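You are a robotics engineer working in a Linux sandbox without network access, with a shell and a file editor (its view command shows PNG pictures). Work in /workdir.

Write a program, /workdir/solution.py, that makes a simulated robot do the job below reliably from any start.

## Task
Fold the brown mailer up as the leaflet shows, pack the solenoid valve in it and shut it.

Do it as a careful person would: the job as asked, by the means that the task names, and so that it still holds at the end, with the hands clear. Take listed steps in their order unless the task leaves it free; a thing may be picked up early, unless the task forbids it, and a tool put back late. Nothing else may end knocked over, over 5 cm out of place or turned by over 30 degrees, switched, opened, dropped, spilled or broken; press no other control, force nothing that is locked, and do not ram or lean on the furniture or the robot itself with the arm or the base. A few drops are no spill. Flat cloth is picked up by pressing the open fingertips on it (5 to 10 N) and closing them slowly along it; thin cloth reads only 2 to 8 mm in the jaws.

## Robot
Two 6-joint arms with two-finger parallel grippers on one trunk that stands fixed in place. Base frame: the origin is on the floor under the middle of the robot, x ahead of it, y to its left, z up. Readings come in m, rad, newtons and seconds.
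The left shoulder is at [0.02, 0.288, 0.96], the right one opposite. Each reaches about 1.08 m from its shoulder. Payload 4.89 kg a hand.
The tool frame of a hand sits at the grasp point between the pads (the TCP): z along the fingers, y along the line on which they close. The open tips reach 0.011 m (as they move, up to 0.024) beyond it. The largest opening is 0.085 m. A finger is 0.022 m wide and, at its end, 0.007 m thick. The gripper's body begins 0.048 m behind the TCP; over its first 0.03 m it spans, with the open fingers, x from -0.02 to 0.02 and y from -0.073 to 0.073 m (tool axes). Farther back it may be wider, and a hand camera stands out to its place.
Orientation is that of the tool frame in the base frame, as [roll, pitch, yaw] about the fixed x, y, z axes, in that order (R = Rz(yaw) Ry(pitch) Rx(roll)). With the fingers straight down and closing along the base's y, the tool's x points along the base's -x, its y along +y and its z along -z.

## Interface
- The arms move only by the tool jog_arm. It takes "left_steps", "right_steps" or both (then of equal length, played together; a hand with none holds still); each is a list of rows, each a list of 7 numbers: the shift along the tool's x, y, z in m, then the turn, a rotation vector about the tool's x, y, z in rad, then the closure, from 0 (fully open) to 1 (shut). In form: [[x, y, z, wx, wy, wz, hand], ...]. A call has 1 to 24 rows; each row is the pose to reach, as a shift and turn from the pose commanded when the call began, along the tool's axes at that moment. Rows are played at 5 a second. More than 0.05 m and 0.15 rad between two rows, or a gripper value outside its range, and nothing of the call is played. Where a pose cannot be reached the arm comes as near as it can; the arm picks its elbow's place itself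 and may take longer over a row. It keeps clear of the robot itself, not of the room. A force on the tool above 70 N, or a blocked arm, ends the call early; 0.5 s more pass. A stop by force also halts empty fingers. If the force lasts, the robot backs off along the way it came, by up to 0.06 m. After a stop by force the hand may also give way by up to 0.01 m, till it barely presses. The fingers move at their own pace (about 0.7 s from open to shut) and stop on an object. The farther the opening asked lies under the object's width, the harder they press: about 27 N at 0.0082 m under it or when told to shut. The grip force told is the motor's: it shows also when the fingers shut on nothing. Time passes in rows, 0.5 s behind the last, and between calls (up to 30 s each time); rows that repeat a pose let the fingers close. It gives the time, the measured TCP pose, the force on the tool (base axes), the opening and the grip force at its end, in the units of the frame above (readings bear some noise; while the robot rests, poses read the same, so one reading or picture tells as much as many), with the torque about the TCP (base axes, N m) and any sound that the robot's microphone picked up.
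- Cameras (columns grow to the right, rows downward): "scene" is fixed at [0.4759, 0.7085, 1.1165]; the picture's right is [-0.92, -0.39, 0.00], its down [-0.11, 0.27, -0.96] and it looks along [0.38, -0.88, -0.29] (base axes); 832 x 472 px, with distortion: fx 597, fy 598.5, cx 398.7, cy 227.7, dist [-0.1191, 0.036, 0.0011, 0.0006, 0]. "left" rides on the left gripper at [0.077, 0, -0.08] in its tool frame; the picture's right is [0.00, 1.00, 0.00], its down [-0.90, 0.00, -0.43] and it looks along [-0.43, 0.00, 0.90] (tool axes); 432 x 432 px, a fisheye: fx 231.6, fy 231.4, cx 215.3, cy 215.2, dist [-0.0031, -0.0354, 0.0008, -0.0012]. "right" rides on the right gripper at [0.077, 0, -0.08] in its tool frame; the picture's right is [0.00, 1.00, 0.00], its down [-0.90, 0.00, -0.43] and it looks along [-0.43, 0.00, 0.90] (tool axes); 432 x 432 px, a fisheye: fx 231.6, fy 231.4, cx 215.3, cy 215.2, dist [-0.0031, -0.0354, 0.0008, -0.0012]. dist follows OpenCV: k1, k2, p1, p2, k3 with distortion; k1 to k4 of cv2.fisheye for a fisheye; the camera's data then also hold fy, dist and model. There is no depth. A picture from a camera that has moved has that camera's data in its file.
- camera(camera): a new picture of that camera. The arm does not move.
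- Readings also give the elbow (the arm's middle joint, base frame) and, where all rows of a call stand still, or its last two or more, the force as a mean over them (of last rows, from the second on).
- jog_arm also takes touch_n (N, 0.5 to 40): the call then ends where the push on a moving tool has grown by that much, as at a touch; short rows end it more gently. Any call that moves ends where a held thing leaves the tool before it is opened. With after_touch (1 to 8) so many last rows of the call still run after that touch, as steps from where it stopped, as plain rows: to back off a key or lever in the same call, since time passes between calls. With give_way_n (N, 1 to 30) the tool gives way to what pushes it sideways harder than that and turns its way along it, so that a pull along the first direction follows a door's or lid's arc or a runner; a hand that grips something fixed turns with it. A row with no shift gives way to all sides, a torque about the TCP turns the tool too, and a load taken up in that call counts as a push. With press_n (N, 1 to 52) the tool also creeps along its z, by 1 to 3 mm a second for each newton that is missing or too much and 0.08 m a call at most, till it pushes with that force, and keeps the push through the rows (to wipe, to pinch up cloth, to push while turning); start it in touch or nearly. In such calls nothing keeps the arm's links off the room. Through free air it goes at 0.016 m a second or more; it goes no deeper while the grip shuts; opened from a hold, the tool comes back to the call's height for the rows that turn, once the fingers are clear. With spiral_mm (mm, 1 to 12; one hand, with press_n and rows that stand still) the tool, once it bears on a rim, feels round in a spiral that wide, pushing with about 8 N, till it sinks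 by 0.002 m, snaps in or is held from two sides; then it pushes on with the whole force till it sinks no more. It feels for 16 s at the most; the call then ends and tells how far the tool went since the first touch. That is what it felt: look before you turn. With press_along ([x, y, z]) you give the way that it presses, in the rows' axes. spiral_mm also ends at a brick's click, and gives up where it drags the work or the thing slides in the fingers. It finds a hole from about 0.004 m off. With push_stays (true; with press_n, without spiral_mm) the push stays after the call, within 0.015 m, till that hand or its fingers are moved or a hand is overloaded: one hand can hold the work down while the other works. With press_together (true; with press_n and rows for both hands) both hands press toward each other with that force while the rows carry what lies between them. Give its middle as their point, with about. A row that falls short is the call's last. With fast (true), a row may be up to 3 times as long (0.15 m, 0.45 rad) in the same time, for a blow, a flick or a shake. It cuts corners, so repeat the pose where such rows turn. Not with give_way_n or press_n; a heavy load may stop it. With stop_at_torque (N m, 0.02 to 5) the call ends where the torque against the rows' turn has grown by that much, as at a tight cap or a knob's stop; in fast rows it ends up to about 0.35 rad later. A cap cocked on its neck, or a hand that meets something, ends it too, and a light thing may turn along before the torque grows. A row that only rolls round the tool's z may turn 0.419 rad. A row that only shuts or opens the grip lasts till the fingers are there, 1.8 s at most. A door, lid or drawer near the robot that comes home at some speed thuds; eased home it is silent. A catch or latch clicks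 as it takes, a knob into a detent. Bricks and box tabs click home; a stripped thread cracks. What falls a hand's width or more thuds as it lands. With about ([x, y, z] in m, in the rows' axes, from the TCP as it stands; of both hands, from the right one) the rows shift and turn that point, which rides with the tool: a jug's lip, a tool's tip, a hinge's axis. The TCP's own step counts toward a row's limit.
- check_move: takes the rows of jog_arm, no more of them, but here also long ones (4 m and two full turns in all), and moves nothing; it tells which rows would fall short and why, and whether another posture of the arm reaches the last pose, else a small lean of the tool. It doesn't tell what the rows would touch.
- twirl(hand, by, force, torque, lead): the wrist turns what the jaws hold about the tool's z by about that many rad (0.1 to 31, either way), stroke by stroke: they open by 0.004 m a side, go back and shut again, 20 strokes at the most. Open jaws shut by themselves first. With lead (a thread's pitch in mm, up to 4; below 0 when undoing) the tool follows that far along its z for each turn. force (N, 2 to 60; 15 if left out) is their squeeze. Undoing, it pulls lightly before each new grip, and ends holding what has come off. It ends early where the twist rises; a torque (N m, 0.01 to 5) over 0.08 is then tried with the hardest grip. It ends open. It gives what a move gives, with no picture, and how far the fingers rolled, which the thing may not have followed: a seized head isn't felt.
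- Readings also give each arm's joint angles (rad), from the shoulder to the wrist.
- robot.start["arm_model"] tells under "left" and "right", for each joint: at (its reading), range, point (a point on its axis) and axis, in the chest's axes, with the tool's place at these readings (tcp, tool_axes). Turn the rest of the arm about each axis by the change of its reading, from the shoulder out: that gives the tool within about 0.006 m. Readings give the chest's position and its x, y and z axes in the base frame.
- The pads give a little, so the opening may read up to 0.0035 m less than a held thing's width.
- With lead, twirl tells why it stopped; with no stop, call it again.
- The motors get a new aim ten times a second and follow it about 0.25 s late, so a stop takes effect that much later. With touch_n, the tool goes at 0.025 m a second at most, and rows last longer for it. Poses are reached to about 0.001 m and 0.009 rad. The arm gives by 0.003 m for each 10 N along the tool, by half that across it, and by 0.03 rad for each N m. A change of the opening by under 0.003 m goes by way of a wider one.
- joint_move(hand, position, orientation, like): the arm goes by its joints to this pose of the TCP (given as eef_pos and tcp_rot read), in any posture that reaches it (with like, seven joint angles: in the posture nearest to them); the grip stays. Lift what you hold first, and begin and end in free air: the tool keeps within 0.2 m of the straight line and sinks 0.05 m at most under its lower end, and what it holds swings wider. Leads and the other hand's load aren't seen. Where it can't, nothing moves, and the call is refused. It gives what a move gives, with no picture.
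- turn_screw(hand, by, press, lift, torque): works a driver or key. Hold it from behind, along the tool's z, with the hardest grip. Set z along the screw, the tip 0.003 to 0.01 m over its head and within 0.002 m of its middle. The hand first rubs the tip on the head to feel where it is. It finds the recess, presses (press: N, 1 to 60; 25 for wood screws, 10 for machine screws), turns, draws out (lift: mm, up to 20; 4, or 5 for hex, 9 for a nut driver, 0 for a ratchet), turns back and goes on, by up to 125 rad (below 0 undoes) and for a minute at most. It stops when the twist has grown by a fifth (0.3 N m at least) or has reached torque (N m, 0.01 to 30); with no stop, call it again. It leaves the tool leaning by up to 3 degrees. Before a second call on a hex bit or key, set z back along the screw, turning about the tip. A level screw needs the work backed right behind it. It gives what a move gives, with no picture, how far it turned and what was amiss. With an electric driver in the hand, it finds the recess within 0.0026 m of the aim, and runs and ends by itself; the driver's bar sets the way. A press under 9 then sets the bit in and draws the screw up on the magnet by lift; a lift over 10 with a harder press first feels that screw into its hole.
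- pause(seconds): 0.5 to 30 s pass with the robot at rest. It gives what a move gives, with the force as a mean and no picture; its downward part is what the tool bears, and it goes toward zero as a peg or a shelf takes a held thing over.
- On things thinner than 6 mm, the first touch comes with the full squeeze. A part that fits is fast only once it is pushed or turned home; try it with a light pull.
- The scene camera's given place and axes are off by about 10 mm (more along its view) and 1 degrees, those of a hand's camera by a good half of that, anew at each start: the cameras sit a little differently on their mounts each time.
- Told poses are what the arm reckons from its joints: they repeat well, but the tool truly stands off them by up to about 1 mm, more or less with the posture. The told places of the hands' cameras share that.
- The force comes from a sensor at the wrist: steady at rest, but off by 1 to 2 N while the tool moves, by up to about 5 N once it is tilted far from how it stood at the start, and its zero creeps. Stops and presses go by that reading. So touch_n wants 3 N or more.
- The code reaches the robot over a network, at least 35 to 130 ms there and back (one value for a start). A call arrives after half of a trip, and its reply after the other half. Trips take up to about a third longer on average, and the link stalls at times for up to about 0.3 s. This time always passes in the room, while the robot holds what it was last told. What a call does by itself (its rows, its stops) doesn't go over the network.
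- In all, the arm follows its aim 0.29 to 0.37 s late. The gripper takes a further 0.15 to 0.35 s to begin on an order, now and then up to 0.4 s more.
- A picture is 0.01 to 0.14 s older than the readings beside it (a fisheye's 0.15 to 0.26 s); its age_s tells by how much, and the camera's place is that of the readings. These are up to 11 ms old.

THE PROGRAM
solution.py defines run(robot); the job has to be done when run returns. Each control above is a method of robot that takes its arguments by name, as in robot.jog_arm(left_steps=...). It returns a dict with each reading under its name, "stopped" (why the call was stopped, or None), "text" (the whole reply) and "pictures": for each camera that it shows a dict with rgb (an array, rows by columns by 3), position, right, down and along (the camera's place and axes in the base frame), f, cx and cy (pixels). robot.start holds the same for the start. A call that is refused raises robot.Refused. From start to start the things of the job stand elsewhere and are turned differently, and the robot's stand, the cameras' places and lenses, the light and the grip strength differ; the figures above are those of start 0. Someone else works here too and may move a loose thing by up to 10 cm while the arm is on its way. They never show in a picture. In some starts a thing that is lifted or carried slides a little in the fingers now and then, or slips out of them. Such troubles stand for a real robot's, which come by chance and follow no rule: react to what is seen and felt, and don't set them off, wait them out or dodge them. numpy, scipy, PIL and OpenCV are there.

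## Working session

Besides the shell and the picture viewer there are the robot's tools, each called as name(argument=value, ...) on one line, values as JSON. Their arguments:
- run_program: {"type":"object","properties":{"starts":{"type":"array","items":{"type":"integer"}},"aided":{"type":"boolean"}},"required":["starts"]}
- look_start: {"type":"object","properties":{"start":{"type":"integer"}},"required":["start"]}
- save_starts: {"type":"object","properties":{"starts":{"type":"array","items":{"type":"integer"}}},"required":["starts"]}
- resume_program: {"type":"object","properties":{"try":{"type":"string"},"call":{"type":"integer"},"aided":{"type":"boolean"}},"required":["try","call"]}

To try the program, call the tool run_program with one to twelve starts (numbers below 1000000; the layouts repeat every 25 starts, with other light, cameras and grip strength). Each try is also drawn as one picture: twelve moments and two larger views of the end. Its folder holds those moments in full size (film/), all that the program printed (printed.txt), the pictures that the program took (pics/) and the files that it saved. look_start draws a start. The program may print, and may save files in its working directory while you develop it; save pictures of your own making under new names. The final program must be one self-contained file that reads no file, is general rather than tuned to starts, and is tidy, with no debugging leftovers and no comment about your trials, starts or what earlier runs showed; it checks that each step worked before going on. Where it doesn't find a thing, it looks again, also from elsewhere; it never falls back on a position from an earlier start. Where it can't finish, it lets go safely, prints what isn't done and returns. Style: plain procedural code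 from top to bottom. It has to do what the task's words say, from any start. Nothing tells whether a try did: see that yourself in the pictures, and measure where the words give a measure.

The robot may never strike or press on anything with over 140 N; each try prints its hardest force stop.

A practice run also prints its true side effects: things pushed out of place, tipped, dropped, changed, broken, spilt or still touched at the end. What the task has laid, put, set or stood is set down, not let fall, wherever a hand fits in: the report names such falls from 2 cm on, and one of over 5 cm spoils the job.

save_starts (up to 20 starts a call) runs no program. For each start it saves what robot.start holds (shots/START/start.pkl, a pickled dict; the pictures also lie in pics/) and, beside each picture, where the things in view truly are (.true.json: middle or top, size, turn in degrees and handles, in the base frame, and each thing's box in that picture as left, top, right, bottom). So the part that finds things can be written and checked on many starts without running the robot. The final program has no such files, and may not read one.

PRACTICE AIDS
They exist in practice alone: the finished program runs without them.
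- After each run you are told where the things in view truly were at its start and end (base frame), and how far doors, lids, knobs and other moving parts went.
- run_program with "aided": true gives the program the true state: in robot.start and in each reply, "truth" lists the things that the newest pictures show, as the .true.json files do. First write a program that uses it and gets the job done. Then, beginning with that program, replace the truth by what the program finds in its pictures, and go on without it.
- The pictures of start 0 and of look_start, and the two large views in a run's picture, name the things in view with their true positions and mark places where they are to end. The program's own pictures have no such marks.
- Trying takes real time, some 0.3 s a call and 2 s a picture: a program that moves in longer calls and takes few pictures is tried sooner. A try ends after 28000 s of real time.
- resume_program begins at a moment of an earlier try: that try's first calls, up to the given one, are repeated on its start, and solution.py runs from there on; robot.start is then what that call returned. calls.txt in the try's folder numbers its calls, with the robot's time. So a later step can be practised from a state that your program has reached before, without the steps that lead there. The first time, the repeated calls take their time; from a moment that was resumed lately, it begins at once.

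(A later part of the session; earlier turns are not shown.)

View /workdir/tmp/sheet_081.png

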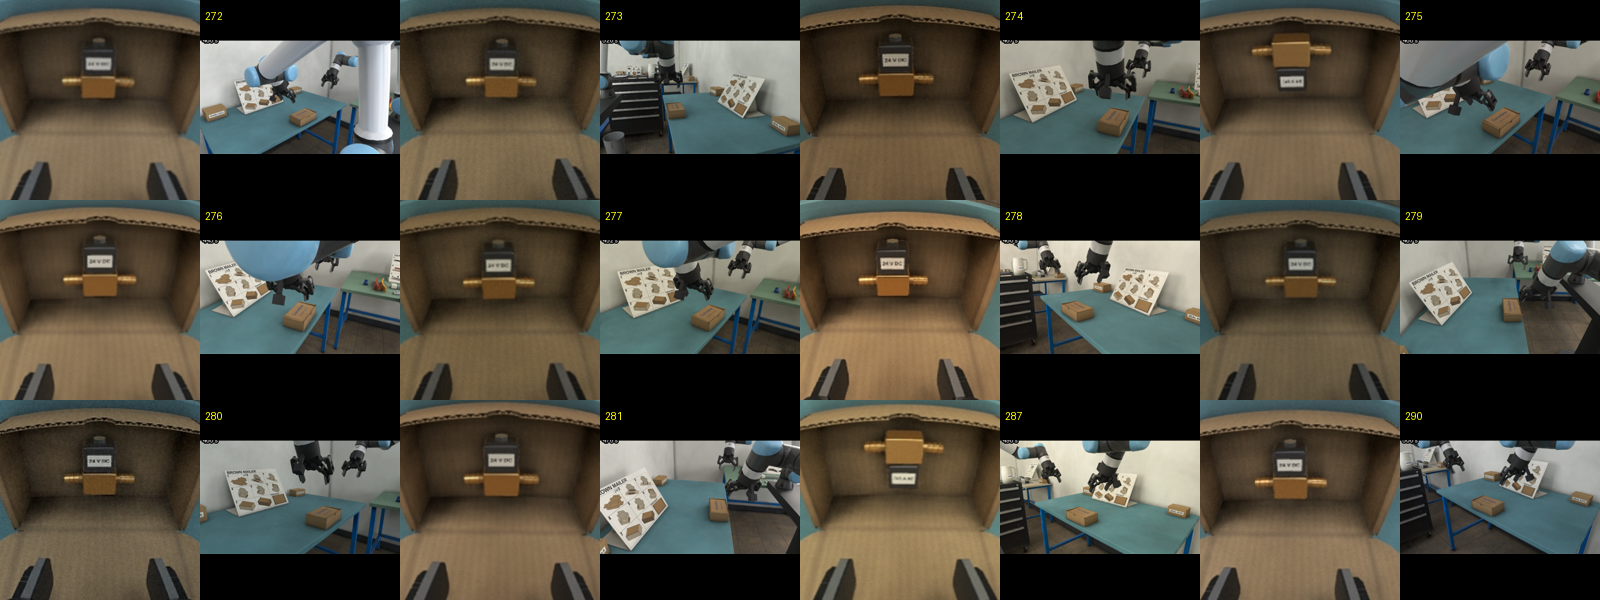

